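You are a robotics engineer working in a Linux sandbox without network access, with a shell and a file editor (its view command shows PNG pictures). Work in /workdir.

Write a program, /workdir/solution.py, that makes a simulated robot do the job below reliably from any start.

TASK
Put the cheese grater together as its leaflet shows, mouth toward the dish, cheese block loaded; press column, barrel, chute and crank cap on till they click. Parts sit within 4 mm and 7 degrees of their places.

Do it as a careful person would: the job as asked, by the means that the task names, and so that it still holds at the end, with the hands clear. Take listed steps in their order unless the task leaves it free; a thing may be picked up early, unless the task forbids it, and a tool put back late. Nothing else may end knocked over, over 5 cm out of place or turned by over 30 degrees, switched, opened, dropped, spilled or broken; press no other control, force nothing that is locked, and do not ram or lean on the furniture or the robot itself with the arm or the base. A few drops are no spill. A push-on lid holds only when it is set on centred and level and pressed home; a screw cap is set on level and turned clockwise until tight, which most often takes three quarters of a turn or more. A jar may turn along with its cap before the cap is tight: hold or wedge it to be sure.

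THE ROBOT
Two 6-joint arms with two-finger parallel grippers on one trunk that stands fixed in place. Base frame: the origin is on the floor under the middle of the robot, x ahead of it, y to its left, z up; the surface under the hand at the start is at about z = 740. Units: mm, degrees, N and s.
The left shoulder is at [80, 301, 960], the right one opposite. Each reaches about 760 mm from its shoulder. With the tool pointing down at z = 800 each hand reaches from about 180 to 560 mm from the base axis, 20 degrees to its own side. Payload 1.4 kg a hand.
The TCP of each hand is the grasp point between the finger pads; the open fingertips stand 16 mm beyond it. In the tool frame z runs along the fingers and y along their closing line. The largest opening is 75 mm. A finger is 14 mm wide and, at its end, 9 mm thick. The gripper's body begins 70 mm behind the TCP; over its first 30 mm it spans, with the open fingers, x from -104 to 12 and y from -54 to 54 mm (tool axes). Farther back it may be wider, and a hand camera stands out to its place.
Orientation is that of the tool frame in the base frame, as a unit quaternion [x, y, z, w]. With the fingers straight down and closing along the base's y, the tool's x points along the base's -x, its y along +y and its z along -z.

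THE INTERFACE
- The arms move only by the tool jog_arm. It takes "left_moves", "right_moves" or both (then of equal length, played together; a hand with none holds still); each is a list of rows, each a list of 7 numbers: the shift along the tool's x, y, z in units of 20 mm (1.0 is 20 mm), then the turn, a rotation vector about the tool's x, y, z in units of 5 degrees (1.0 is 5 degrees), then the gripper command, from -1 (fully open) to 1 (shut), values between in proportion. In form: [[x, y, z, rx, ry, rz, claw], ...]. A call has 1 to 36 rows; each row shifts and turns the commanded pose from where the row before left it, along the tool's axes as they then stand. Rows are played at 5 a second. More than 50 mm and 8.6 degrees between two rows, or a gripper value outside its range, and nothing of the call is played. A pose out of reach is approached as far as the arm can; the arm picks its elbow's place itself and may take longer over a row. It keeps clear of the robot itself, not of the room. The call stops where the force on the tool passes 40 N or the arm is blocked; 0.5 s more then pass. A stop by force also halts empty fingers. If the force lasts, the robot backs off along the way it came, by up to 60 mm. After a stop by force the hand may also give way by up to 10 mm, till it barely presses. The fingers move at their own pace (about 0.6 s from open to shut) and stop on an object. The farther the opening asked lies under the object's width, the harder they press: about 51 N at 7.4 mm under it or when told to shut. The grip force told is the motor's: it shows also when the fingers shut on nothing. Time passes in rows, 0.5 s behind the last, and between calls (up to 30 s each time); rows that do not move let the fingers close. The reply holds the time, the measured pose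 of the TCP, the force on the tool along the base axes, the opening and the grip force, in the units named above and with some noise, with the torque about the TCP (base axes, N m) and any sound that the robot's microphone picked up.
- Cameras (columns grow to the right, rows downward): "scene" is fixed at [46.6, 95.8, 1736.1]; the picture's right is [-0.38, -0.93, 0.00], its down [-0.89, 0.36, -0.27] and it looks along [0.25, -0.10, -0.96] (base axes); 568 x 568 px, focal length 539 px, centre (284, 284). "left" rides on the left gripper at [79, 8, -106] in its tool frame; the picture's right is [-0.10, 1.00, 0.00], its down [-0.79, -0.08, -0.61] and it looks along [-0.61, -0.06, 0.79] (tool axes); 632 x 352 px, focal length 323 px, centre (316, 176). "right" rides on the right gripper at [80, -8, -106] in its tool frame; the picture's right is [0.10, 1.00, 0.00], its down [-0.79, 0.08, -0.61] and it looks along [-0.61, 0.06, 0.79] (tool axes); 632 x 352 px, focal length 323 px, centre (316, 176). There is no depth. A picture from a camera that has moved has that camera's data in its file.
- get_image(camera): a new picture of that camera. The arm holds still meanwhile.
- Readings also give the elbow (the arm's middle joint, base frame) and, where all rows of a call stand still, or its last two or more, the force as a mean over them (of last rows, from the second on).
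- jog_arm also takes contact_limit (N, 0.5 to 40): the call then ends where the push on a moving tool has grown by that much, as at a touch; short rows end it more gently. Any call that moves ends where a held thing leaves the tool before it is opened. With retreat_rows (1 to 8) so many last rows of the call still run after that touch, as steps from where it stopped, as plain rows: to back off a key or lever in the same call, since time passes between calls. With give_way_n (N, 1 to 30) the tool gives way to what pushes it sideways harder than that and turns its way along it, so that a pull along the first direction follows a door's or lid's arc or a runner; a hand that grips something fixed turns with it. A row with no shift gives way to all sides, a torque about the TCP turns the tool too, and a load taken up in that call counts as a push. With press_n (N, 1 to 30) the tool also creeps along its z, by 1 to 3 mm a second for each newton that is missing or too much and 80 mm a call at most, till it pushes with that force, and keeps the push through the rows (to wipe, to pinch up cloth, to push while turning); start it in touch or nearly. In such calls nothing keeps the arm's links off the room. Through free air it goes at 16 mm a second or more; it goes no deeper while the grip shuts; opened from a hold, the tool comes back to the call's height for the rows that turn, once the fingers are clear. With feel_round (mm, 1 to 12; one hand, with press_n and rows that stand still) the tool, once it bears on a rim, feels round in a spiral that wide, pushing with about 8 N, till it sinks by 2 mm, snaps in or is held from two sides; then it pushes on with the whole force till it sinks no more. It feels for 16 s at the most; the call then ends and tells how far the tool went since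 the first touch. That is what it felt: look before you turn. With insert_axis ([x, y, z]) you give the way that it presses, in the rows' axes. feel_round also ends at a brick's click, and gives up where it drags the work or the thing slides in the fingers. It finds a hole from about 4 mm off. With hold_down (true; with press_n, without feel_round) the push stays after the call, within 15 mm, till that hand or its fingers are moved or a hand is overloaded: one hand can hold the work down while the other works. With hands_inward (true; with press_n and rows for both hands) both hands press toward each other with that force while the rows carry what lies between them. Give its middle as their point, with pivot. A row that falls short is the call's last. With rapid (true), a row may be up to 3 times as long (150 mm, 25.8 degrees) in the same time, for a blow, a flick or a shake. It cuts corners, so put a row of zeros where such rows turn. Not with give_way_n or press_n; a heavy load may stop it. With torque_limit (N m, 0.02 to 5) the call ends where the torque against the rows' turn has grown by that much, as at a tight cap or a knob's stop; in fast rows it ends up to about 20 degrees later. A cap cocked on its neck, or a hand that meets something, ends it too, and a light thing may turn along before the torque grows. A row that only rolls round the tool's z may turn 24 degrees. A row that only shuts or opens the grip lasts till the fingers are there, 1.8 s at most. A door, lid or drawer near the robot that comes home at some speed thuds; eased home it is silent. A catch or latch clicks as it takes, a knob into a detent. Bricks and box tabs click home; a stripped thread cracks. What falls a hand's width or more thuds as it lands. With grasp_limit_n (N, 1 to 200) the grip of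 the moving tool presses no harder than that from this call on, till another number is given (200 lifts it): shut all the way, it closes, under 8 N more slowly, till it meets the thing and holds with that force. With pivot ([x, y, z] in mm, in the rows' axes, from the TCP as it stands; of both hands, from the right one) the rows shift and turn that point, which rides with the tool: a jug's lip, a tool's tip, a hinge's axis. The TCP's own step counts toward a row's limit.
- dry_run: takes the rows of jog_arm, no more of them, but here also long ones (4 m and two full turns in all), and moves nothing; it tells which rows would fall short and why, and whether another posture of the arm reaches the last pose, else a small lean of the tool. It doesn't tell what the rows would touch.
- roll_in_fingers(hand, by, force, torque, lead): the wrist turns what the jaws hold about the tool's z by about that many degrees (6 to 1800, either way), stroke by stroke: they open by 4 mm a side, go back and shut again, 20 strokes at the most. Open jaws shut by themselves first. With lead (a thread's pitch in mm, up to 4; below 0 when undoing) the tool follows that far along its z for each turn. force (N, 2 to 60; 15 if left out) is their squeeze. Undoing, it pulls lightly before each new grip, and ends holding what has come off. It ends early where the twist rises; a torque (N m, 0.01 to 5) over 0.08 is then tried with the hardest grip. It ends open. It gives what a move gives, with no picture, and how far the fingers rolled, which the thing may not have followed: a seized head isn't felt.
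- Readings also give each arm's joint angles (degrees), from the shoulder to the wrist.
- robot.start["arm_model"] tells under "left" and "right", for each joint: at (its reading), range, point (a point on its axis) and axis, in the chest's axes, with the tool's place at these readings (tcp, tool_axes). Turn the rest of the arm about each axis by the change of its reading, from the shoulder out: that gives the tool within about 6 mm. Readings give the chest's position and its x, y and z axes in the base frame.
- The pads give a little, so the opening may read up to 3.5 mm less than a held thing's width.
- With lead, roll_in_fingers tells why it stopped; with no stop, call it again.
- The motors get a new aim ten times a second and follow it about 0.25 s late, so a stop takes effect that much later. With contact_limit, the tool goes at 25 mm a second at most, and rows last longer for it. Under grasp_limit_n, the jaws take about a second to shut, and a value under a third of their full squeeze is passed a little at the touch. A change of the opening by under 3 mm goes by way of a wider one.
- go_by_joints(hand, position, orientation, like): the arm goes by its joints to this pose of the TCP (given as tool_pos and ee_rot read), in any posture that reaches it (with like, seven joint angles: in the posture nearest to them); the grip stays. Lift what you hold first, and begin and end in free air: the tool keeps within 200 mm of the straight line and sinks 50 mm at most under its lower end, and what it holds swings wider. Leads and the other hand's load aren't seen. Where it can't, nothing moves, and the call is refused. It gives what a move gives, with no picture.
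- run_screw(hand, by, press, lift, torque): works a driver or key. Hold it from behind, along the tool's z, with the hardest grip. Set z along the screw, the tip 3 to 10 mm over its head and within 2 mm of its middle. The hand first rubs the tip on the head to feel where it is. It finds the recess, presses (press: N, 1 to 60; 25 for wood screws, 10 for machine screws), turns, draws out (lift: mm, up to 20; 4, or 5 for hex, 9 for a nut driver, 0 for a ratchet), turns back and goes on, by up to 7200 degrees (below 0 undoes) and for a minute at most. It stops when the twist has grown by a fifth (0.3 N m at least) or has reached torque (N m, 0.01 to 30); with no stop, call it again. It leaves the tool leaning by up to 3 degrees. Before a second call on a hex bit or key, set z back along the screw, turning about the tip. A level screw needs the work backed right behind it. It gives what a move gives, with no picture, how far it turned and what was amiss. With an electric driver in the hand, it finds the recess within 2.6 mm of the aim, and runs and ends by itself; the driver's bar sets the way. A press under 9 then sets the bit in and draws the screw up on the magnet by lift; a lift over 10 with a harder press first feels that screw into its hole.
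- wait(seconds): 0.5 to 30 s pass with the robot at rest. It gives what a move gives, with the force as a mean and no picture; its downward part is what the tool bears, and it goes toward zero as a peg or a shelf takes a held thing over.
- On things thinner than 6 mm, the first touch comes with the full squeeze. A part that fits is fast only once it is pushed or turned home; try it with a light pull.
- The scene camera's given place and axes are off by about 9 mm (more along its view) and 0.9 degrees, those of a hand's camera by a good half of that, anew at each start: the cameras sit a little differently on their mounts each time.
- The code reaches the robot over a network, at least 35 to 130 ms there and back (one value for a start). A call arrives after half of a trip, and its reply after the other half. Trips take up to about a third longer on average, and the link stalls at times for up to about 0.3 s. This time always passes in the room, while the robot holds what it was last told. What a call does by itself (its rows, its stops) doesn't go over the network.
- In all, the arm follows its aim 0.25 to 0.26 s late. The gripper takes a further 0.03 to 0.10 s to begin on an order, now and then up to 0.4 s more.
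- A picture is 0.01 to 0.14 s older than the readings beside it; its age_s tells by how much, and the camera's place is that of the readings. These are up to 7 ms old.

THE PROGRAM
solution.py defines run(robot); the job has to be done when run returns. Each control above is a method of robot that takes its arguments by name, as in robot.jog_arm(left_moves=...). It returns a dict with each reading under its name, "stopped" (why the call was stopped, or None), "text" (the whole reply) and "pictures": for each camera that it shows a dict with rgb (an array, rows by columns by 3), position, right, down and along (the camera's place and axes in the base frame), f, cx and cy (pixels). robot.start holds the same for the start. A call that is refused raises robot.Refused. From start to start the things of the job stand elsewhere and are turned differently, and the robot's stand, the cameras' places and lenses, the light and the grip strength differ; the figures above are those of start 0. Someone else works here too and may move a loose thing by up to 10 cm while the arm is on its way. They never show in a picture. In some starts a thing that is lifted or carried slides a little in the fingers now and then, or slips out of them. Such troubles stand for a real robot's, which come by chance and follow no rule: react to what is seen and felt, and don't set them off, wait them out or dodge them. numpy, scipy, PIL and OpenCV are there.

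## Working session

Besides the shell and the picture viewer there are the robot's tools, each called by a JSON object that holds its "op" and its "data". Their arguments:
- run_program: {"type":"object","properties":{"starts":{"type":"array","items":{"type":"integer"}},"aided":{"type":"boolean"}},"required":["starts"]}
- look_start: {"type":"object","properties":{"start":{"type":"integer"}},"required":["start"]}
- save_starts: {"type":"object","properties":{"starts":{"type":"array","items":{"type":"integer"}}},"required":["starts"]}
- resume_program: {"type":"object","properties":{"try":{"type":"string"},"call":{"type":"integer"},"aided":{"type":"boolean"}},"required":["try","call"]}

Start 0 reads:
time_s: 0.0
left_tool_pos: [352.5, 323.9, 960.3]
left_ee_rot: [0.005, 1.0, 0.003, 0.004]
left_contact_force: [-0.1, 1.4, -0.2]
left_wrist_torque: [0.02, 0.01, -0.02]
left_finger_gap: 75.1
left_grasp_force: 0.1
left_joint angles: [-3.8, 14.0, 0.0, 93.2, 72.4, 90.3, -4.4]
left_elbow: [142.6, 306.9, 1216.0]
right_tool_pos: [301.4, -388.1, 960.3]
right_ee_rot: [0.005, 1.0, -0.003, -0.006]
right_contact_force: [1.3, -0.1, -0.7]
right_wrist_torque: [-0.02, 0.01, 0.02]
right_finger_gap: 75.0
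right_grasp_force: 0.0
right_joint angles: [-16.9, 6.4, 0.0, 102.4, 71.7, 90.6, -16.3]
right_elbow: [107.7, -312.3, 1224.8]
chest position: [0.1, -0.1, 959.9]
chest axes: [[1.0, 0.0004, 0.0], [-0.0004, 1.0, 0.0], [0.0, 0.0, 1.0]]
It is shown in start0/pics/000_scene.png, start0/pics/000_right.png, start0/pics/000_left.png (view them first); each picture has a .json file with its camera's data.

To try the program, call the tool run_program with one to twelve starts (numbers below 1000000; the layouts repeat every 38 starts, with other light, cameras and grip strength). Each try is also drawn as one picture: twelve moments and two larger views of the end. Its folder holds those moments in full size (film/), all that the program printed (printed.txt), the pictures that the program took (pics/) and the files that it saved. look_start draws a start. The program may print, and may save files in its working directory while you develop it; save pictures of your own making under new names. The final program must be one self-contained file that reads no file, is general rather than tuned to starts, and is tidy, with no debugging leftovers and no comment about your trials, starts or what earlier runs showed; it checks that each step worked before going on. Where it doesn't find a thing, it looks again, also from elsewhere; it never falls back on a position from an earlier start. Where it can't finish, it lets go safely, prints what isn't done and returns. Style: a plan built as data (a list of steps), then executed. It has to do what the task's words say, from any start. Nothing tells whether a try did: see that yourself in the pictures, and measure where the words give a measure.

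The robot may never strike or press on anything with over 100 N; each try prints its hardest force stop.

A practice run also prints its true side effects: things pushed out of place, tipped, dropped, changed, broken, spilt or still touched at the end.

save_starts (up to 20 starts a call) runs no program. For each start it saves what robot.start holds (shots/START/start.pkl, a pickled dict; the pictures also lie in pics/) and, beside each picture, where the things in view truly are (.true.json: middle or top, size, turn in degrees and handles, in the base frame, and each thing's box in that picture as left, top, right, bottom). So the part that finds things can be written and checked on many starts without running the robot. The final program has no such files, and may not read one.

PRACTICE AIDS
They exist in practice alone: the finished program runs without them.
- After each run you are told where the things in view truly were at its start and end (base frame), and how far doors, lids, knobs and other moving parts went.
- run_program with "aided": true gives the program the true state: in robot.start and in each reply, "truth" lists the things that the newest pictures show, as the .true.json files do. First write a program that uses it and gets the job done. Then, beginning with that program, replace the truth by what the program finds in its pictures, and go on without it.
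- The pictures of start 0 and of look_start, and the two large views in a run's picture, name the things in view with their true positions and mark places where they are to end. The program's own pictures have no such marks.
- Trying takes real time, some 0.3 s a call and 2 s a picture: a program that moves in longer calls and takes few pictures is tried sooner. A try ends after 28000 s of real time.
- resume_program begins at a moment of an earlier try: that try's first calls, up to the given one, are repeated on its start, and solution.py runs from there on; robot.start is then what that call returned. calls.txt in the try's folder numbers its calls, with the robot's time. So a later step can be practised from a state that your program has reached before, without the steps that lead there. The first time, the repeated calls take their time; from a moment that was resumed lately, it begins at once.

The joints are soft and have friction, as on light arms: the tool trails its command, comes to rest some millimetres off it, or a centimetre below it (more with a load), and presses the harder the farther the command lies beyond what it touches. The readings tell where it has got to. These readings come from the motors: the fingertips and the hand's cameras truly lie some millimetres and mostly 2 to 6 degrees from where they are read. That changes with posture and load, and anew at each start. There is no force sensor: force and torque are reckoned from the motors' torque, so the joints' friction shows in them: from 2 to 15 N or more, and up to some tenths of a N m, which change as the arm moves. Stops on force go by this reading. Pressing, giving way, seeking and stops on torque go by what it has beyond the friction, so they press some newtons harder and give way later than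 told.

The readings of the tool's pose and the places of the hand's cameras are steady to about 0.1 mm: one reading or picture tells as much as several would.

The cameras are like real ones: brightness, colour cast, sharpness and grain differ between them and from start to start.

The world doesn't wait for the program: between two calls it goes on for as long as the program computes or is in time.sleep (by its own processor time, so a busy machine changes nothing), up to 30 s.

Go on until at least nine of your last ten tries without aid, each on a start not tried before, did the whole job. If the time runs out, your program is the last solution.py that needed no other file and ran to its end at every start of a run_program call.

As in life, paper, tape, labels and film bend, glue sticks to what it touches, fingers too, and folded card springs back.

```bash
cd /workdir; ls -laR . | head -50; cat start0/pics/*.json | head -150; nproc; free -g
```

```text
.:
total 16
drwxr-xr-x  4 agent agent 4096 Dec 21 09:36 .
drwxr-xr-x 22 root  root  4096 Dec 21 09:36 ..
drwxr-xr-x  2 agent agent 4096 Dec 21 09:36 pics
drwxr-xr-x  3 agent agent 4096 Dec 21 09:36 start0

./pics:
total 8
drwxr-xr-x 2 agent agent 4096 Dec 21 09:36 .
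drwxr-xr-x 4 agent agent 4096 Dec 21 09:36 ..

./start0:
total 12
drwxr-xr-x 3 agent agent 4096 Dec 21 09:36 .
drwxr-xr-x 4 agent agent 4096 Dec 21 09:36 ..
drwxr-xr-x 2 agent agent 4096 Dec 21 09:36 pics

./start0/pics:
total 1032
drwxr-xr-x 2 agent agent   4096 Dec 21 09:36 .
drwxr-xr-x 3 agent agent   4096 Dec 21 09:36 ..
-rw-r--r-- 1 agent agent    196 Jan  1  1970 000_left.json
-rw-r--r-- 1 agent agent 260386 Jan  1  1970 000_left.png
-rw-r--r-- 1 agent agent    197 Jan  1  1970 000_right.json
-rw-r--r-- 1 agent agent 301483 Jan  1  1970 000_right.png
-rw-r--r-- 1 agent agent    194 Jan  1  1970 000_scene.json
-rw-r--r-- 1 agent agent 468519 Jan  1  1970 000_scene.png
{"position": [271.8, 333.1, 1067.4], "right": [0.1089, 0.994, 0.0072], "down": [0.7819, -0.0901, 0.6168], "along": [0.6137, -0.0615, -0.7871], "f": 322.6, "cx": 316.0, "cy": 176.0, "age_s": 0.029}{"position": [222.5, -394.2, 1067.4], "right": [-0.0869, 0.9962, -0.0061], "down": [0.7949, 0.073, 0.6022], "along": [0.6004, 0.0475, -0.7983], "f": 322.6, "cx": 316.0, "cy": 176.0, "age_s": 0.044}{"position": [46.6, 95.8, 1736.1], "right": [-0.3779, -0.9258, 0.0], "down": [-0.891, 0.3637, -0.2717], "along": [0.2515, -0.1027, -0.9624], "f": 538.7, "cx": 284.0, "cy": 284.0, "age_s": 0.028}2
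               total        used        free      shared  buff/cache   available
Mem:               3           0           3           0           0           3
Swap:              0           0           0
```

View /workdir/start0/pics/000_scene.png

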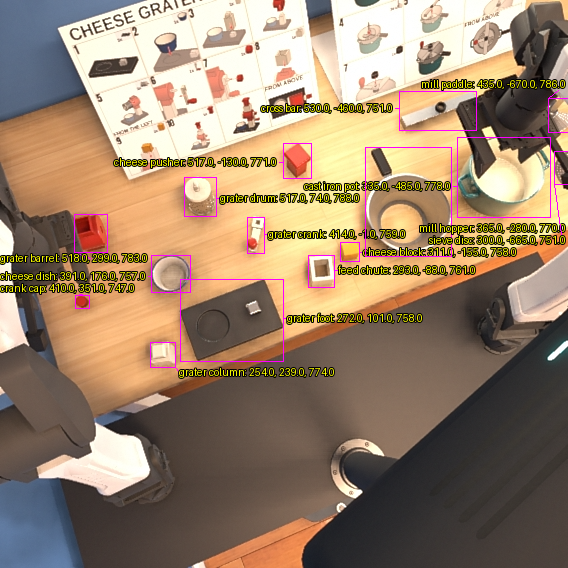

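View /workdir/start0/pics/000_right.png

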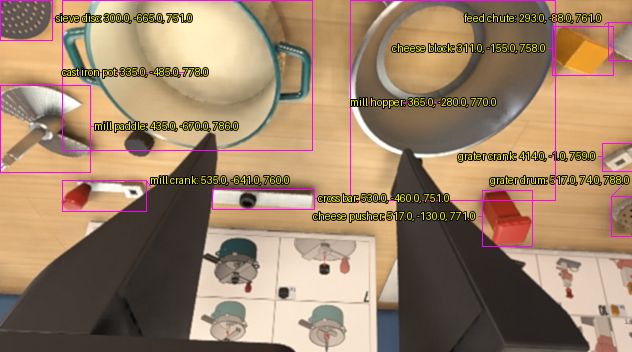

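View /workdir/start0/pics/000_left.png

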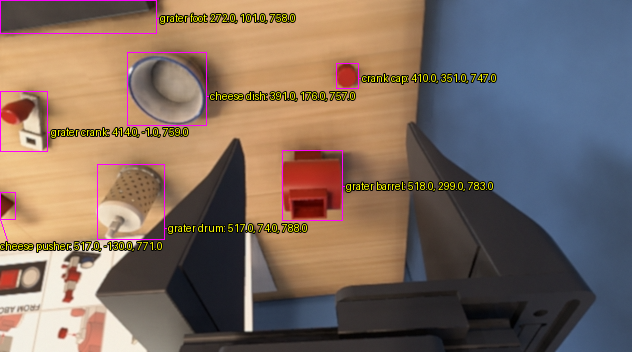

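{"op": "save_starts", "data": {"starts": [0,1,2,3,4,5,6,7,8,9,10,11,12,13,14,15,16,17,18,19]}}

```text
shots/0: start.pkl, pics/000_scene.true.json, pics/000_right.true.json, pics/000_left.true.json
shots/1: start.pkl, pics/000_scene.true.json, pics/000_right.true.json, pics/000_left.true.json
shots/2: start.pkl, pics/000_scene.true.json, pics/000_right.true.json, pics/000_left.true.json
shots/3: start.pkl, pics/000_scene.true.json, pics/000_right.true.json, pics/000_left.true.json
shots/4: start.pkl, pics/000_scene.true.json, pics/000_right.true.json, pics/000_left.true.json
shots/5: start.pkl, pics/000_scene.true.json, pics/000_right.true.json, pics/000_left.true.json
shots/6: start.pkl, pics/000_scene.true.json, pics/000_right.true.json, pics/000_left.true.json
shots/7: start.pkl, pics/000_scene.true.json, pics/000_right.true.json, pics/000_left.true.json
shots/8: start.pkl, pics/000_scene.true.json, pics/000_right.true.json, pics/000_left.true.json
shots/9: start.pkl, pics/000_scene.true.json, pics/000_right.true.json, pics/000_left.true.json
shots/10: start.pkl, pics/000_scene.true.json, pics/000_right.true.json, pics/000_left.true.json
shots/11: start.pkl, pics/000_scene.true.json, pics/000_right.true.json, pics/000_left.true.json
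shots/12: start.pkl, pics/000_scene.true.json, pics/000_right.true.json, pics/000_left.true.json
shots/13: start.pkl, pics/000_scene.true.json, pics/000_right.true.json, pics/000_left.true.json
shots/14: start.pkl, pics/000_scene.true.json, pics/000_right.true.json, pics/000_left.true.json
shots/15: start.pkl, pics/000_scene.true.json, pics/000_right.true.json, pics/000_left.true.json
shots/16: start.pkl, pics/000_scene.true.json, pics/000_right.true.json, pics/000_left.true.json
shots/17: start.pkl, pics/000_scene.true.json, pics/000_right.true.json, pics/000_left.true.json
shots/18: start.pkl, pics/000_scene.true.json, pics/000_right.true.json, pics/000_left.true.json
shots/19: start.pkl, pics/000_scene.true.json, pics/000_right.true.json, pics/000_left.true.json
```

{"op": "look_start", "data": {"start": 1}}

```text
time_s: 0.0
left_tool_pos: [334.9, 299.9, 994.9]
left_ee_rot: [0.005, 1.0, 0.003, 0.004]
left_contact_force: [-0.3, 0.1, -0.9]
left_wrist_torque: [0.0, 0.02, 0.02]
left_finger_gap: 74.7
left_grasp_force: 0.1
left_joint angles: [0.3, 9.9, 0.0, 90.3, 79.4, 90.3, -0.3]
left_elbow: [123.6, 299.6, 1220.9]
right_tool_pos: [271.4, -40.2, 960.6]
right_ee_rot: [-0.005, 1.0, 0.003, 0.004]
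right_contact_force: [-0.7, -0.5, -0.3]
right_wrist_torque: [0.02, 0.0, 0.0]
right_finger_gap: 75.0
right_grasp_force: 0.1
right_joint angles: [45.6, 20.0, 0.0, 85.3, 74.2, 90.1, 45.0]
right_elbow: [136.8, -223.5, 1211.5]
chest position: [-0.1, 0.1, 960.0]
chest axes: [[1.0, 0.0004, 0.0], [-0.0004, 1.0, 0.0], [0.0, 0.0, 1.0]]
pictures: runs/002_start1/pics/000_scene.png, runs/002_start1/pics/000_right.png, runs/002_start1/pics/000_left.png
```

View /workdir/runs/002_start1/pics/000_scene.png

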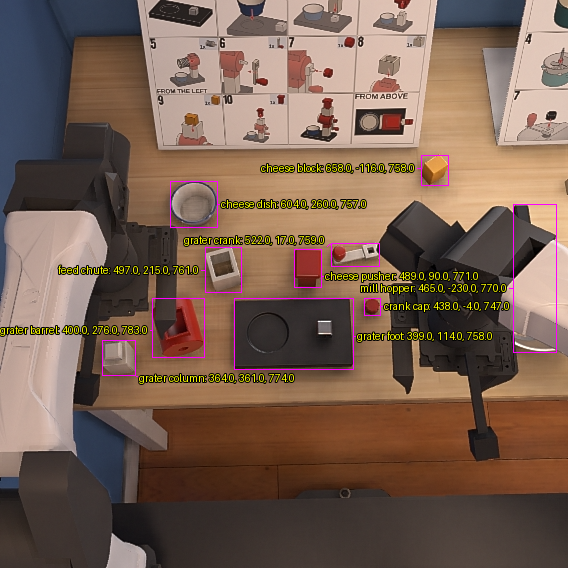

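```bash
cd /workdir; ls shots/0 shots/0/pics runs runs/*; cat shots/0/pics/000_scene.true.json; echo; python3 -c "
import pickle
d=pickle.load(open('shots/0/start.pkl','rb'))
for k,v in d.items():
    if k=='pictures':
        for c,p in v.items(): print(c,{a:(b if a!='rgb' else b.shape) for a,b in p.items()})
    else: print(k,repr(v))
"; python3 -V; pip list 2>/dev/null
```

```text
runs:
002_start1

runs/002_start1:
pics

shots/0:
pics
start.pkl

shots/0/pics:
000_left.json
000_left.png
000_left.true.json
000_right.json
000_right.png
000_right.true.json
000_scene.json
000_scene.png
000_scene.true.json
{"time_s": 0.0, "things": [{"name": "grater foot", "centre": [272.0, 101.0, 758.0], "size": [170.0, 100.0, 36.0], "yaw": -90.0, "tilt": 0, "foot_top_z": [740.0, 776.0], "box": [180, 279, 283, 361]}, {"name": "cheese dish", "centre": [391.0, 176.0, 757.0], "size": [72.0, 70.0, 35.0], "yaw": 102.0, "tilt": 0, "foot_top_z": [740.0, 775.0], "box": [151, 255, 190, 292]}, {"name": "grater drum", "centre": [517.0, 74.0, 788.0], "size": [54.0, 54.0, 96.0], "yaw": -111.0, "tilt": 0, "foot_top_z": [740.0, 836.0], "box": [184, 177, 216, 216]}, {"name": "grater crank", "centre": [414.0, -1.0, 759.0], "size": [72.0, 22.0, 38.0], "yaw": 148.0, "tilt": 0, "foot_top_z": [740.0, 778.0], "box": [247, 217, 264, 253]}, {"name": "cheese block", "centre": [311.0, -155.0, 758.0], "size": [30.0, 24.0, 36.0], "yaw": 77.0, "tilt": 0, "foot_top_z": [740.0, 776.0], "box": [340, 242, 359, 261]}, {"name": "cheese pusher", "centre": [517.0, -130.0, 771.0], "size": [44.0, 38.0, 62.0], "yaw": 15.0, "tilt": 0, "foot_top_z": [740.0, 802.0], "box": [283, 143, 311, 178]}, {"name": "grater column", "centre": [254.0, 239.0, 774.0], "size": [34.0, 34.0, 69.0], "yaw": 165.0, "tilt": 0, "foot_top_z": [740.0, 809.0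], "box": [150, 342, 175, 367]}, {"name": "grater barrel", "centre": [518.0, 299.0, 783.0], "size": [64.0, 61.0, 86.0], "yaw": -96.0, "tilt": 0, "foot_top_z": [740.0, 826.0], "box": [74, 214, 107, 252]}, {"name": "crank cap", "centre": [410.0, 351.0, 747.0], "size": [21.0, 21.0, 15.0], "yaw": 65.0, "tilt": 0, "foot_top_z": [740.0, 755.0], "box": [75, 295, 89, 308]}, {"name": "feed chute", "centre": [293.0, -88.0, 761.0], "size": [47.0, 41.0, 43.0], "yaw": 164.0, "tilt": 0, "foot_top_z": [740.0, 783.0], "box": [308, 255, 334, 287]}, {"name": "cast iron pot", "centre": [335.0, -485.0, 778.0], "size": [192.0, 138.0, 75.0], "yaw": -90.0, "tilt": 0, "foot_top_z": [740.0, 815.0], "box": [457, 137, 550, 217]}, {"name": "mill hopper", "centre": [365.0, -280.0, 770.0], "size": [227.0, 158.0, 61.0], "yaw": 0.0, "tilt": 0, "foot_top_z": [740.0, 801.0], "box": [365, 147, 451, 256]}, {"name": "cross bar", "centre": [530.0, -460.0, 751.0], "size": [24.0, 171.0, 23.0], "yaw": -180.0, "tilt": 0, "foot_top_z": [740.0, 763.0], "box": [399, 91, 476, 130]}, {"name": "sieve disc", "centre": [300.0, -665.0, 751.0], "size": [96.0, 96.0, 22.0], "yaw": 90.0, "tilt": 0, "foot_top_z": [740.0, 762.0], "box": [554, 151, 568, 184]}, {"name": "mill paddle", "centre": [435.0, -670.0, 786.0], "size": [90.0, 90.0, 92.0], "yaw": 120.0, "tilt": 0, "foot_top_z": [740.0, 832.0], "box": [548, 98, 568, 132]}, {"name": "mill crank", "centre": [535.0, -641.0, 760.0], "size": [86.0, 25.0, 40.0], "yaw": -90.0, "tilt": 0, "foot_top_z": [740.0, 780.0]}]}
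stopped None
text 'time_s: 0.0\nleft_tool_pos: [352.5, 323.9, 960.3]\nleft_ee_rot: [0.005, 1.0, 0.003, 0.004]\nleft_contact_force: [-0.1, 1.4, -0.2]\nleft_wrist_torque: [0.02, 0.01, -0.02]\nleft_finger_gap: 75.1\nleft_grasp_force: 0.1\nleft_joint angles: [-3.8, 14.0, 0.0, 93.2, 72.4, 90.3, -4.4]\nleft_elbow: [142.6, 306.9, 1216.0]\nright_tool_pos: [301.4, -388.1, 960.3]\nright_ee_rot: [0.005, 1.0, -0.003, -0.006]\nright_contact_force: [1.3, -0.1, -0.7]\nright_wrist_torque: [-0.02, 0.01, 0.02]\nright_finger_gap: 75.0\nright_grasp_force: 0.0\nright_joint angles: [-16.9, 6.4, 0.0, 102.4, 71.7, 90.6, -16.3]\nright_elbow: [107.7, -312.3, 1224.8]\nchest position: [0.1, -0.1, 959.9]\nchest axes: [[1.0, 0.0004, 0.0], [-0.0004, 1.0, 0.0], [0.0, 0.0, 1.0]]'
time_s 0.0
left_tool_pos [352.5, 323.9, 960.3]
left_ee_rot [0.005, 1.0, 0.003, 0.004]
left_contact_force [-0.1, 1.4, -0.2]
left_wrist_torque [0.02, 0.01, -0.02]
left_finger_gap 75.1
left_grasp_force 0.1
left_joint angles [-3.8, 14.0, 0.0, 93.2, 72.4, 90.3, -4.4]
left_elbow [142.6, 306.9, 1216.0]
right_tool_pos [301.4, -388.1, 960.3]
right_ee_rot [0.005, 1.0, -0.003, -0.006]
right_contact_force [1.3, -0.1, -0.7]
right_wrist_torque [-0.02, 0.01, 0.02]
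right_finger_gap 75.0
right_grasp_force 0.0
right_joint angles [-16.9, 6.4, 0.0, 102.4, 71.7, 90.6, -16.3]
right_elbow [107.7, -312.3, 1224.8]
chest position [0.1, -0.1, 959.9]
chest axes [[1.0, 0.0004, 0.0], [-0.0004, 1.0, 0.0], [0.0, 0.0, 1.0]]
scene {'position': array([  46.6,   95.8, 1736.1]), 'right': array([-0.3779, -0.9258,  0.    ]), 'down': array([-0.891 ,  0.3637, -0.2717]), 'along': array([ 0.2515, -0.1027, -0.9624]), 'f': 538.7, 'cx': 284.0, 'cy': 284.0, 'age_s': 0.028, 'rgb': (568, 568, 3)}
right {'position': array([ 222.5, -394.2, 1067.4]), 'right': array([-0.0869,  0.9962, -0.0061]), 'down': array([0.7949, 0.073 , 0.6022]), 'along': array([ 0.6004,  0.0475, -0.7983]), 'f': 322.6, 'cx': 316.0, 'cy': 176.0, 'age_s': 0.044, 'rgb': (352, 632, 3)}
left {'position': array([ 271.8,  333.1, 1067.4]), 'right': array([0.1089, 0.994 , 0.0072]), 'down': array([ 0.7819, -0.0901,  0.6168]), 'along': array([ 0.6137, -0.0615, -0.7871]), 'f': 322.6, 'cx': 316.0, 'cy': 176.0, 'age_s': 0.029, 'rgb': (352, 632, 3)}
arm_model {'left': {'at': [-3.78, 14.04, 0.0, 93.17, 72.38, 90.33, -4.43], 'range': [[-148.0, 173.0], [-88.0, 118.0], [0.0, 0.0], [2.0, 175.0], [-88.0, 88.0], [2.0, 178.0], [-118.0, 118.0]], 'point': [[60.0, 300.0, -40.9], [80.0, 301.3, 0.0], [80.0, 301.3, 0.0], [143.9, 305.5, 256.1], [395.1, 322.1, 240.9], [435.0, 324.8, 167.2], [395.9, 322.4, 131.6]], 'axis': [[0.0, 0.0, -1.0], [-0.0659, 0.9978, 0.0], [0.0, 0.0, 0.0], [-0.0659, 0.9978, 0.0], [-0.0659, 0.9978, 0.0], [0.9978, 0.0659, 0.007], [-0.0066, -0.0063, 1.0]], 'slides': [False, False, False, False, False, False, False], 'tcp': [352.7, 323.7, 0.3], 'tool_axes': [[-0.9999, 0.0114, -0.0066], [0.0113, 0.9999, 0.0064], [0.0066, 0.0063, -1.0]]}, 'right': {'at': [-16.93, 6.43, 0.0, 102.4, 71.7, 90.6, -16.32], 'range':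 [[-148.0, 173.0], [-88.0, 118.0], [0.0, 0.0], [2.0, 175.0], [-88.0, 88.0], [2.0, 178.0], [-118.0, 118.0]], 'point': [[60.0, -300.0, -40.9], [79.1, -305.8, 0.0], [79.1, -305.8, 0.0], [107.4, -314.4, 262.3], [347.8, -387.6, 240.1], [384.9, -398.9, 165.7], [346.7, -387.7, 130.8]], 'axis': [[0.0, 0.0, 1.0], [0.2912, 0.9567, 0.0], [0.0, 0.0, 0.0], [0.2912, 0.9567, 0.0], [0.2912, 0.9567, 0.0], [-0.9566, 0.2912, 0.0091], [-0.0118, -0.0074, -0.9999]], 'slides': [False, False, False, False, False, False, False], 'tcp': [301.2, -388.2, 0.3], 'tool_axes': [[-0.9999, 0.0107, 0.0117], [0.0106, 0.9999, -0.0075], [-0.0118, -0.0074, -0.9999]]}}
Python 3.13.15
```

{"op": "save_starts", "data": {"starts": [20,21,22,23,24,25,26,27,28,29,30,31,32,33,34,35,36,37,38,39]}}

```text
shots/20: start.pkl, pics/000_scene.true.json, pics/000_right.true.json, pics/000_left.true.json
shots/21: start.pkl, pics/000_scene.true.json, pics/000_right.true.json, pics/000_left.true.json
shots/22: start.pkl, pics/000_scene.true.json, pics/000_right.true.json, pics/000_left.true.json
shots/23: start.pkl, pics/000_scene.true.json, pics/000_right.true.json, pics/000_left.true.json
shots/24: start.pkl, pics/000_scene.true.json, pics/000_right.true.json, pics/000_left.true.json
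shots/25: start.pkl, pics/000_scene.true.json, pics/000_right.true.json, pics/000_left.true.json
shots/26: start.pkl, pics/000_scene.true.json, pics/000_right.true.json, pics/000_left.true.json
shots/27: start.pkl, pics/000_scene.true.json, pics/000_right.true.json, pics/000_left.true.json
shots/28: start.pkl, pics/000_scene.true.json, pics/000_right.true.json, pics/000_left.true.json
shots/29: start.pkl, pics/000_scene.true.json, pics/000_right.true.json, pics/000_left.true.json
shots/30: start.pkl, pics/000_scene.true.json, pics/000_right.true.json, pics/000_left.true.json
shots/31: start.pkl, pics/000_scene.true.json, pics/000_right.true.json, pics/000_left.true.json
shots/32: start.pkl, pics/000_scene.true.json, pics/000_right.true.json, pics/000_left.true.json
shots/33: start.pkl, pics/000_scene.true.json, pics/000_right.true.json, pics/000_left.true.json
shots/34: start.pkl, pics/000_scene.true.json, pics/000_right.true.json, pics/000_left.true.json
shots/35: start.pkl, pics/000_scene.true.json, pics/000_right.true.json, pics/000_left.true.json
shots/36: start.pkl, pics/000_scene.true.json, pics/000_right.true.json, pics/000_left.true.json
shots/37: start.pkl, pics/000_scene.true.json, pics/000_right.true.json, pics/000_left.true.json
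shots/38: start.pkl, pics/000_scene.true.json, pics/000_right.true.json, pics/000_left.true.json
shots/39: start.pkl, pics/000_scene.true.json, pics/000_right.true.json, pics/000_left.true.json
```

```bash
cd /workdir; mkdir -p dev view; cat > dev/montage.py <<'E'
import pickle, numpy as np, cv2, json
for g in range(0,40,6):
    ims=[]
    for s in range(g,min(g+6,40)):
        d=pickle.load(open(f'shots/{s}/start.pkl','rb'))
        im=d['pictures']['scene']['rgb'][:,:,::-1].copy()
        cv2.putText(im,str(s),(10,550),0,1,(0,255,0),2)
        ims.append(im)
    while len(ims)<6: ims.append(ims[0]*0)
    cv2.imwrite(f'view/m{g}.png',np.vstack([np.hstack(ims[:3]),np.hstack(ims[3:])]))
for s in range(40):
    d=pickle.load(open(f'shots/{s}/start.pkl','rb'))
    T={}
    for c in ['scene','left','right']:
        for t in json.load(open(f'shots/{s}/pics/000_{c}.true.json'))['things']: T[t['name']]=t
    p=d['pictures']['scene']
    print(s,p['position'],p['f'],d['left_tool_pos'],d['right_tool_pos'],d['chest position'])
    print('   ',' '.join(f"{n.split()[-1]}:{t['centre'][0]:.0f},{t['centre'][1]:.0f},{t['yaw']:.0f}" for n,t in sorted(T.items()) if any(k in n for k in ['grater','cheese','crank cap','chute'])), T['grater foot']['foot_top_z'])
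    print('      others',[n for n in T if not any(k in n for k in ['grater','cheese','crank cap','chute'])])
E
python3 dev/montage.py
```

```text
0 [  46.6   95.8 1736.1] 538.7 [352.5, 323.9, 960.3] [301.4, -388.1, 960.3] [0.1, -0.1, 959.9]
    block:311,-155,77 dish:391,176,102 pusher:517,-130,15 cap:410,351,65 chute:293,-88,164 barrel:518,299,-96 column:254,239,165 crank:414,-1,148 drum:517,74,-111 foot:272,101,-90 [740.0, 776.0]
      others ['cast iron pot', 'mill hopper', 'cross bar', 'sieve disc', 'mill paddle', 'mill crank']
1 [ 129.7  123.1 1718.5] 697.0 [334.9, 299.9, 994.9] [271.4, -40.2, 960.6] [-0.1, 0.1, 960.0]
    block:658,-116,-58 dish:604,260,-160 pusher:489,90,-2 cap:438,-4,-174 chute:497,215,15 barrel:400,276,-164 column:364,361,-175 crank:522,17,102 drum:475,367,38 foot:399,114,-90 [740.0, 776.0]
      others ['mill hopper']
2 [ 300.1 -635.5 1321.5] 563.1 [307.8, 130.1, 960.5] [354.5, -174.8, 960.6] [0.1, 0.2, 960.2]
    block:396,-97,136 dish:447,172,105 pusher:618,-164,-25 cap:564,-98,141 chute:447,59,-174 barrel:346,358,-133 column:535,-33,165 crank:610,143,114 drum:323,-101,-157 foot:322,68,-89 [740.0, 776.0]
      others ['mill hopper', 'cast iron pot', 'cross bar']
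3 [ 127.  -498.1 1624.1] 601.8 [324.9, 307.3, 960.4] [308.2, -367.2, 958.2] [0.0, -0.1, 960.1]
    block:492,253,75 dish:389,303,7 pusher:369,-12,41 cap:428,207,-48 chute:295,-71,173 barrel:509,396,-175 column:218,189,-90 crank:458,-80,-74 drum:428,64,-79 foot:306,130,-94 [740.0, 776.0]
      others ['cast iron pot', 'mill hopper', 'cross bar', 'sieve disc', 'mill paddle', 'mill crank']
4 [ 212.3  133.6 1715.3] 570.9 [287.3, 170.6, 1017.3] [323.7, -90.5, 960.4] [0.0, 0.1, 960.0]
    block:351,-129,79 dish:450,72,-179 leaflet:720,72,-89 pusher:443,181,25 cap:421,-105,128 chute:278,-158,4 barrel:360,357,137 column:465,310,-54 crank:561,3,131 drum:557,251,-175 foot:314,23,-70 [740.0, 776.0]
      others ['mill hopper', 'cast iron pot']
5 [ 230.3 -453.  1472.7] 494.5 [318.5, 339.1, 961.0] [274.0, 1.8, 962.0] [0.0, 0.1, 959.9]
    block:541,158,36 dish:424,134,91 pusher:321,-54,10 cap:239,323,-61 chute:395,-37,141 barrel:362,342,36 column:246,0,-82 crank:504,40,148 drum:472,230,-94 foot:309,169,94 [740.0, 776.0]
      others ['mill hopper']
6 [ 112.1 -618.5 1336.9] 521.0 [313.9, 242.6, 1019.7] [270.2, -39.2, 961.9] [0.0, -0.0, 959.9]
    block:277,128,168 dish:365,145,105 pusher:240,-148,-169 cap:504,-109,-159 chute:338,-159,99 barrel:314,270,-40 column:461,265,-145 crank:446,-50,-103 drum:530,181,80 foot:310,-11,-90 [740.0, 776.0]
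      others ['mill hopper']
7 [  64.6  313.9 2061.6] 710.5 [310.8, 291.6, 960.0] [303.1, -381.9, 958.7] [0.1, -0.0, 959.9]
    block:380,-26,-96 dish:643,134,166 pusher:647,-96,-62 cap:429,-82,80 chute:442,0,-54 barrel:602,286,-62 column:409,367,121 crank:507,21,-92 drum:491,407,169 foot:465,162,-88 [740.0, 776.0]
      others ['cast iron pot', 'mill hopper', 'sieve disc', 'mill paddle', 'cross bar']
8 [-154.6 -935.8 1316.5] 780.3 [293.7, 163.3, 1000.3] [323.4, -83.0, 961.8] [0.1, 0.1, 960.0]
    block:307,-65,-57 dish:522,295,-14 pusher:462,-111,-154 cap:364,-166,140 chute:527,21,-54 barrel:415,286,59 column:590,212,-9 crank:510,128,82 drum:579,134,100 foot:380,102,-52 [740.0, 776.0]
      others ['mill hopper', 'cast iron pot']
9 [ 120.3 -609.8 1075.1] 643.3 [301.1, 144.1, 1013.2] [325.3, -80.8, 961.7] [-0.0, -0.0, 960.1]
    block:470,-131,55 dish:566,192,-145 pusher:371,-12,-167 cap:550,-87,-69 chute:486,-3,-130 barrel:374,345,-48 column:508,335,175 crank:627,323,172 drum:628,6,-99 foot:400,142,77 [740.0, 776.0]
      others ['mill hopper']
10 [ 155.8 -471.9 1663.8] 596.6 [325.5, 348.7, 1011.7] [308.8, -366.8, 958.4] [0.1, -0.0, 960.1]
    block:629,66,19 dish:513,126,155 pusher:552,-21,-168 cap:507,339,126 chute:469,-94,4 barrel:399,277,-66 column:507,252,-12 crank:634,294,25 drum:375,413,5 foot:393,93,-93 [740.0, 776.0]
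      others ['cast iron pot', 'mill hopper', 'sieve disc', 'cross bar', 'mill paddle']
11 [ 115.9  161.4 2052.5] 780.3 [303.5, 143.7, 961.2] [304.2, -137.8, 961.2] [-0.1, 0.0, 960.1]
    block:304,-105,159 dish:579,109,-61 pusher:467,103,-81 cap:380,-130,58 chute:565,-20,9 barrel:465,242,0 column:363,323,-41 crank:319,156,-171 drum:500,-114,135 foot:362,20,79 [740.0, 776.0]
      others ['mill hopper', 'cast iron pot']
12 [ 229.5 -230.8 1759.1] 556.2 [333.5, 215.0, 959.9] [287.9, -415.1, 957.1] [0.1, -0.1, 960.1]
    block:440,-108,-35 dish:566,80,87 pusher:604,-11,-132 cap:402,226,75 chute:597,-115,115 barrel:489,300,42 column:386,305,166 crank:587,236,21 drum:506,-10,-5 foot:396,67,-99 [740.0, 776.0]
      others ['cast iron pot', 'mill hopper', 'sieve disc', 'cross bar', 'mill paddle']
13 [  79.  -473.  1608.5] 599.0 [330.6, 338.3, 1011.8] [298.4, -393.3, 980.9] [-0.2, 0.1, 959.9]
    block:294,-79,98 dish:530,139,165 pusher:440,133,84 cap:426,-30,95 chute:361,-64,-76 barrel:462,269,-171 column:582,225,20 crank:493,48,-28 drum:450,427,70 foot:355,120,-90 [740.0, 776.0]
      others ['cast iron pot', 'mill hopper', 'sieve disc', 'cross bar', 'mill paddle']
14 [ 315.7   23.1 1707.9] 638.2 [286.8, 274.4, 961.0] [273.3, -24.3, 961.4] [0.1, 0.1, 960.1]
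    block:427,254,94 dish:644,133,-146 pusher:605,17,60 cap:557,108,131 chute:546,191,-78 barrel:555,375,-2 column:539,56,-84 crank:371,-23,-164 drum:611,288,91 foot:382,127,83 [740.0, 776.0]
      others ['mill hopper', 'cast iron pot']
15 [ 211.  -723.4 1686.3] 780.3 [310.0, 248.1, 961.1] [268.8, -54.3, 1010.7] [-0.1, -0.0, 960.0]
    block:521,5,-30 dish:449,289,55 pusher:445,-113,-92 cap:453,182,29 chute:318,-92,134 barrel:574,320,77 column:439,42,41 crank:544,110,159 drum:570,232,-178 foot:326,96,83 [740.0, 776.0]
      others ['mill hopper']
16 [ 178.4 -750.3 1641.9] 780.3 [316.7, 236.2, 961.1] [273.1, -10.0, 962.0] [-0.2, 0.1, 959.9]
    block:624,-101,95 dish:462,-84,-47 pusher:457,15,-173 cap:369,87,100 chute:344,-68,-91 barrel:458,255,-160 column:527,362,-17 crank:675,-12,102 drum:557,290,94 foot:491,142,180 [740.0, 776.0]
      others ['mill hopper']
17 [ 182.6 -305.4 1740.6] 626.0 [328.4, 220.6, 961.6] [277.1, -431.5, 960.0] [-0.1, -0.0, 960.0]
    block:496,-113,171 dish:355,346,36 pusher:320,-95,80 cap:402,-90,178 chute:502,-32,-150 barrel:486,313,-46 column:301,161,80 crank:588,-31,-42 drum:591,89,173 foot:414,147,99 [740.0, 776.0]
      others ['cast iron pot', 'mill hopper', 'sieve disc', 'cross bar', 'mill paddle']
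18 [  71.6 -136.7 1707.6] 726.2 [370.7, 280.0, 961.6] [297.5, -399.0, 959.3] [0.1, 0.0, 960.0]
    block:598,227,142 dish:522,36,-57 pusher:597,-130,37 cap:310,-65,158 chute:372,-150,-1 barrel:400,289,-72 column:578,299,74 crank:457,-117,173 drum:523,180,54 foot:338,70,75 [740.0, 776.0]
      others ['cast iron pot', 'mill hopper', 'sieve disc', 'cross bar', 'mill paddle']
19 [ 287.9 -183.  1768.9] 537.0 [301.8, 257.0, 1022.3] [292.1, -408.4, 958.6] [0.1, -0.3, 960.1]
    block:387,-165,-144 dish:629,60,-114 pusher:388,-105,155 cap:505,10,-110 chute:444,-29,72 barrel:544,326,-125 column:424,327,-109 crank:593,-100,164 drum:652,178,-75 foot:421,177,-20 [740.0, 776.0]
      others ['cast iron pot', 'mill hopper', 'sieve disc', 'cross bar', 'mill paddle']
20 [ 229.3 -148.3 1787.3] 512.1 [317.6, 234.2, 960.3] [282.1, -424.9, 957.3] [-0.0, 0.0, 960.0]
    block:469,-66,56 dish:352,336,157 pusher:572,-84,11 cap:410,4,-105 chute:326,-88,10 barrel:597,203,118 column:497,75,122 crank:541,368,-79 drum:499,163,40 foot:371,138,-79 [740.0, 776.0]
      others ['cast iron pot', 'mill hopper', 'sieve disc', 'mill paddle', 'cross bar', 'mill crank']
21 [  69.9  -16.1 1679.4] 568.9 [337.7, 207.9, 981.7] [313.4, -115.5, 999.3] [-0.1, -0.1, 960.1]
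    block:326,-146,99 dish:304,268,85 pusher:503,44,177 cap:475,-144,-63 chute:600,-82,-158 barrel:405,326,-58 column:502,177,-177 crank:591,114,161 drum:577,229,13 foot:396,35,102 [740.0, 776.0]
      others ['mill hopper', 'cast iron pot']
22 [ 182.2 -465.8 1620.5] 629.9 [291.9, 266.7, 1003.6] [302.4, -383.0, 962.9] [0.1, -0.0, 960.0]
    block:335,-116,139 dish:431,205,-111 pusher:549,-97,59 cap:457,-30,-115 chute:349,-41,11 barrel:480,371,-167 column:370,363,-52 crank:461,95,48 drum:548,178,16 foot:309,225,98 [740.0, 776.0]
      others ['cast iron pot', 'mill hopper', 'cross bar', 'sieve disc', 'mill paddle', 'mill crank']
23 [ 100.6  354.9 1689.6] 599.5 [261.2, 297.9, 959.9] [273.7, -11.1, 960.6] [-0.1, -0.0, 960.0]
    block:502,-50,-102 dish:454,162,85 pusher:578,46,-101 cap:446,88,-165 chute:350,-57,13 barrel:432,298,-90 column:300,398,-142 crank:321,298,-140 drum:521,398,66 foot:340,85,-95 [740.0, 776.0]
      others ['mill hopper']
24 [  74.7 -423.2 1621.1] 624.4 [349.7, 183.1, 960.6] [282.8, -423.7, 957.8] [0.1, 0.2, 959.9]
    block:530,17,151 dish:614,140,44 pusher:415,-105,76 cap:347,-8,-158 chute:515,167,144 barrel:476,273,-94 column:567,245,-74 crank:418,388,-121 drum:497,-55,-147 foot:381,138,-91 [740.0, 776.0]
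      others ['cast iron pot', 'sieve disc', 'mill hopper', 'mill paddle', 'cross bar', 'mill crank']
25 [  47.6   47.  1695.8] 607.0 [323.8, 332.1, 961.3] [273.1, -24.9, 961.5] [-0.0, -0.1, 959.9]
    block:626,107,15 dish:506,22,-160 pusher:506,-79,-73 cap:557,165,153 chute:368,-79,-75 barrel:555,310,-109 column:319,354,68 crank:439,-159,-167 drum:484,148,146 foot:368,104,91 [740.0, 776.0]
      others ['mill hopper']
26 [  94.2 -821.6 1553.9] 780.3 [316.1, 239.3, 960.1] [322.7, -85.9, 960.9] [0.1, -0.2, 960.0]
    block:619,67,-127 dish:493,141,-23 pusher:616,-25,107 cap:271,75,-33 chute:370,-152,-91 barrel:336,291,-111 column:486,-48,77 crank:608,166,103 drum:436,283,82 foot:358,47,-95 [740.0, 776.0]
      others ['mill hopper', 'cast iron pot']
27 [ 273.1 -554.6 1586.4] 563.8 [358.2, 322.5, 960.5] [302.6, -381.7, 957.9] [-0.1, -0.1, 959.9]
    block:367,-34,-93 dish:545,173,97 pusher:599,-54,-59 cap:501,98,-132 chute:460,15,154 barrel:519,293,131 column:415,295,26 crank:401,-86,178 drum:612,316,13 foot:391,161,-99 [740.0, 776.0]
      others ['cast iron pot', 'mill hopper', 'sieve disc', 'cross bar', 'mill paddle']
28 [ 111.5   86.2 1768.8] 619.5 [327.7, 223.6, 1004.1] [321.9, -93.1, 961.6] [0.1, 0.1, 959.9]
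    block:262,-153,6 dish:531,144,53 leaflet:724,185,-92 pusher:514,-32,-104 cap:231,-64,99 chute:329,-119,-44 barrel:477,306,64 column:260,282,129 crank:520,-171,-119 drum:331,224,-179 foot:354,47,-121 [740.0, 776.0]
      others ['mill hopper']
29 [ 244.7 -580.4 1300.2] 731.7 [297.0, 154.0, 1026.8] [322.0, -88.7, 960.7] [-0.1, 0.1, 960.1]
    block:528,21,129 dish:429,97,87 leaflet:711,105,-88 pusher:351,169,-171 cap:273,-104,-55 chute:524,-99,164 barrel:339,320,-55 column:447,-75,-101 crank:371,-151,4 drum:486,215,142 foot:309,28,-94 [740.0, 776.0]
      others ['mill hopper']
30 [ 173.1 -588.5 1351.1] 780.3 [255.9, 303.1, 1017.8] [274.4, -8.7, 961.7] [0.1, -0.0, 959.9]
    block:456,121,-9 dish:357,-55,-119 leaflet:691,100,-89 pusher:327,-147,155 cap:517,33,61 chute:475,-83,-137 barrel:357,214,-142 column:271,209,-143 crank:410,318,16 drum:270,331,-103 foot:288,81,6 [740.0, 776.0]
      others ['mill hopper']
31 [  -65.3 -1144.7  1706.9] 780.3 [279.6, 186.2, 1009.8] [319.6, -101.4, 960.6] [0.1, 0.1, 960.1]
    block:479,-74,-42 dish:519,23,-101 pusher:597,131,-139 cap:555,-131,-118 chute:353,-152,78 barrel:394,251,-74 column:622,22,-140 crank:535,129,101 drum:573,333,-117 foot:404,93,-95 [740.0, 776.0]
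      others ['mill hopper', 'cast iron pot']
32 [ 177.5 -132.3 1782.2] 504.5 [355.2, 333.1, 961.6] [304.2, -378.2, 960.4] [0.0, -0.2, 960.1]
    block:543,61,-4 dish:380,285,-127 pusher:408,-82,-116 cap:434,-2,-39 chute:323,-43,-63 barrel:507,192,39 column:509,395,81 crank:518,-28,97 drum:576,397,-7 foot:369,125,-82 [740.0, 776.0]
      others ['cast iron pot', 'mill hopper', 'sieve disc', 'cross bar', 'mill paddle', 'mill crank']
33 [ 223.9 -165.6 1733.8] 480.6 [297.5, 298.6, 1015.1] [308.7, -365.7, 959.5] [0.2, 0.1, 959.9]
    block:457,19,-141 dish:605,104,117 pusher:513,112,-45 cap:615,354,-6 chute:370,-53,38 barrel:351,388,94 column:492,373,136 crank:563,9,144 drum:635,235,-63 foot:398,178,74 [740.0, 776.0]
      others ['cast iron pot', 'mill hopper', 'sieve disc', 'cross bar', 'mill paddle']
34 [ 203.8  -89.8 1784. ] 548.2 [317.8, 235.1, 960.2] [293.8, -405.1, 994.7] [0.1, 0.1, 960.0]
    block:416,-55,73 dish:461,85,100 pusher:254,-89,43 cap:473,-57,-158 chute:421,-117,104 barrel:425,219,-166 column:309,292,176 crank:339,-82,-138 drum:516,228,-111 foot:279,100,-94 [740.0, 776.0]
      others ['cast iron pot', 'mill hopper', 'cross bar', 'sieve disc', 'mill paddle', 'mill crank']
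35 [  54.6 -873.8 1513.4] 755.2 [345.0, 195.8, 960.3] [322.6, -85.1, 960.9] [0.1, 0.1, 960.0]
    block:319,-57,117 dish:428,70,-14 leaflet:727,46,-90 pusher:562,-18,29 cap:493,-98,-159 chute:409,-36,172 barrel:332,325,-102 column:375,158,-20 crank:443,210,-80 drum:558,212,-168 foot:274,78,-95 [740.0, 776.0]
      others ['mill hopper', 'cast iron pot']
36 [ 207.4  -58.2 1840.3] 614.2 [290.5, 369.4, 960.2] [311.0, -355.8, 957.4] [0.0, 0.1, 960.0]
    block:482,278,-2 dish:366,388,-108 pusher:585,153,133 cap:489,142,160 chute:355,19,-12 barrel:651,299,-17 column:569,264,36 crank:659,178,-124 drum:574,407,-1 foot:389,179,-97 [740.0, 776.0]
      others ['cast iron pot', 'mill hopper', 'sieve disc', 'mill paddle', 'cross bar']
37 [ 308.7 -644.6 1516.2] 780.3 [304.0, 252.3, 961.1] [286.9, -416.3, 960.2] [-0.1, -0.1, 960.0]
    block:509,-48,-179 dish:453,336,13 pusher:504,-105,13 cap:417,86,26 chute:601,-50,112 barrel:328,270,-173 column:506,152,-72 crank:482,70,79 drum:584,172,5 foot:328,100,-93 [740.0, 776.0]
      others ['cast iron pot', 'mill hopper', 'sieve disc', 'mill paddle', 'cross bar', 'mill crank']
38 [ 155.8 -158.5 1758.1] 501.1 [314.7, 240.5, 999.9] [301.3, -388.1, 960.2] [0.1, -0.1, 960.0]
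    block:311,-155,77 dish:391,176,102 pusher:517,-130,15 cap:410,351,65 chute:293,-88,164 barrel:518,299,-96 column:254,239,165 crank:414,-1,148 drum:517,74,-111 foot:272,101,-90 [740.0, 776.0]
      others ['cast iron pot', 'mill hopper', 'cross bar', 'sieve disc', 'mill paddle', 'mill crank']
39 [ 212.2 -188.2 1789.1] 490.0 [344.6, 299.9, 992.0] [296.9, -396.2, 958.0] [-0.0, -0.1, 960.1]
    block:658,-116,-58 dish:604,260,-160 pusher:489,90,-2 cap:438,-4,-174 chute:497,215,15 barrel:400,276,-164 column:364,361,-175 crank:522,17,102 drum:475,367,38 foot:399,114,-90 [740.0, 776.0]
      others ['cast iron pot', 'mill hopper', 'sieve disc', 'mill paddle', 'cross bar', 'mill crank']
```

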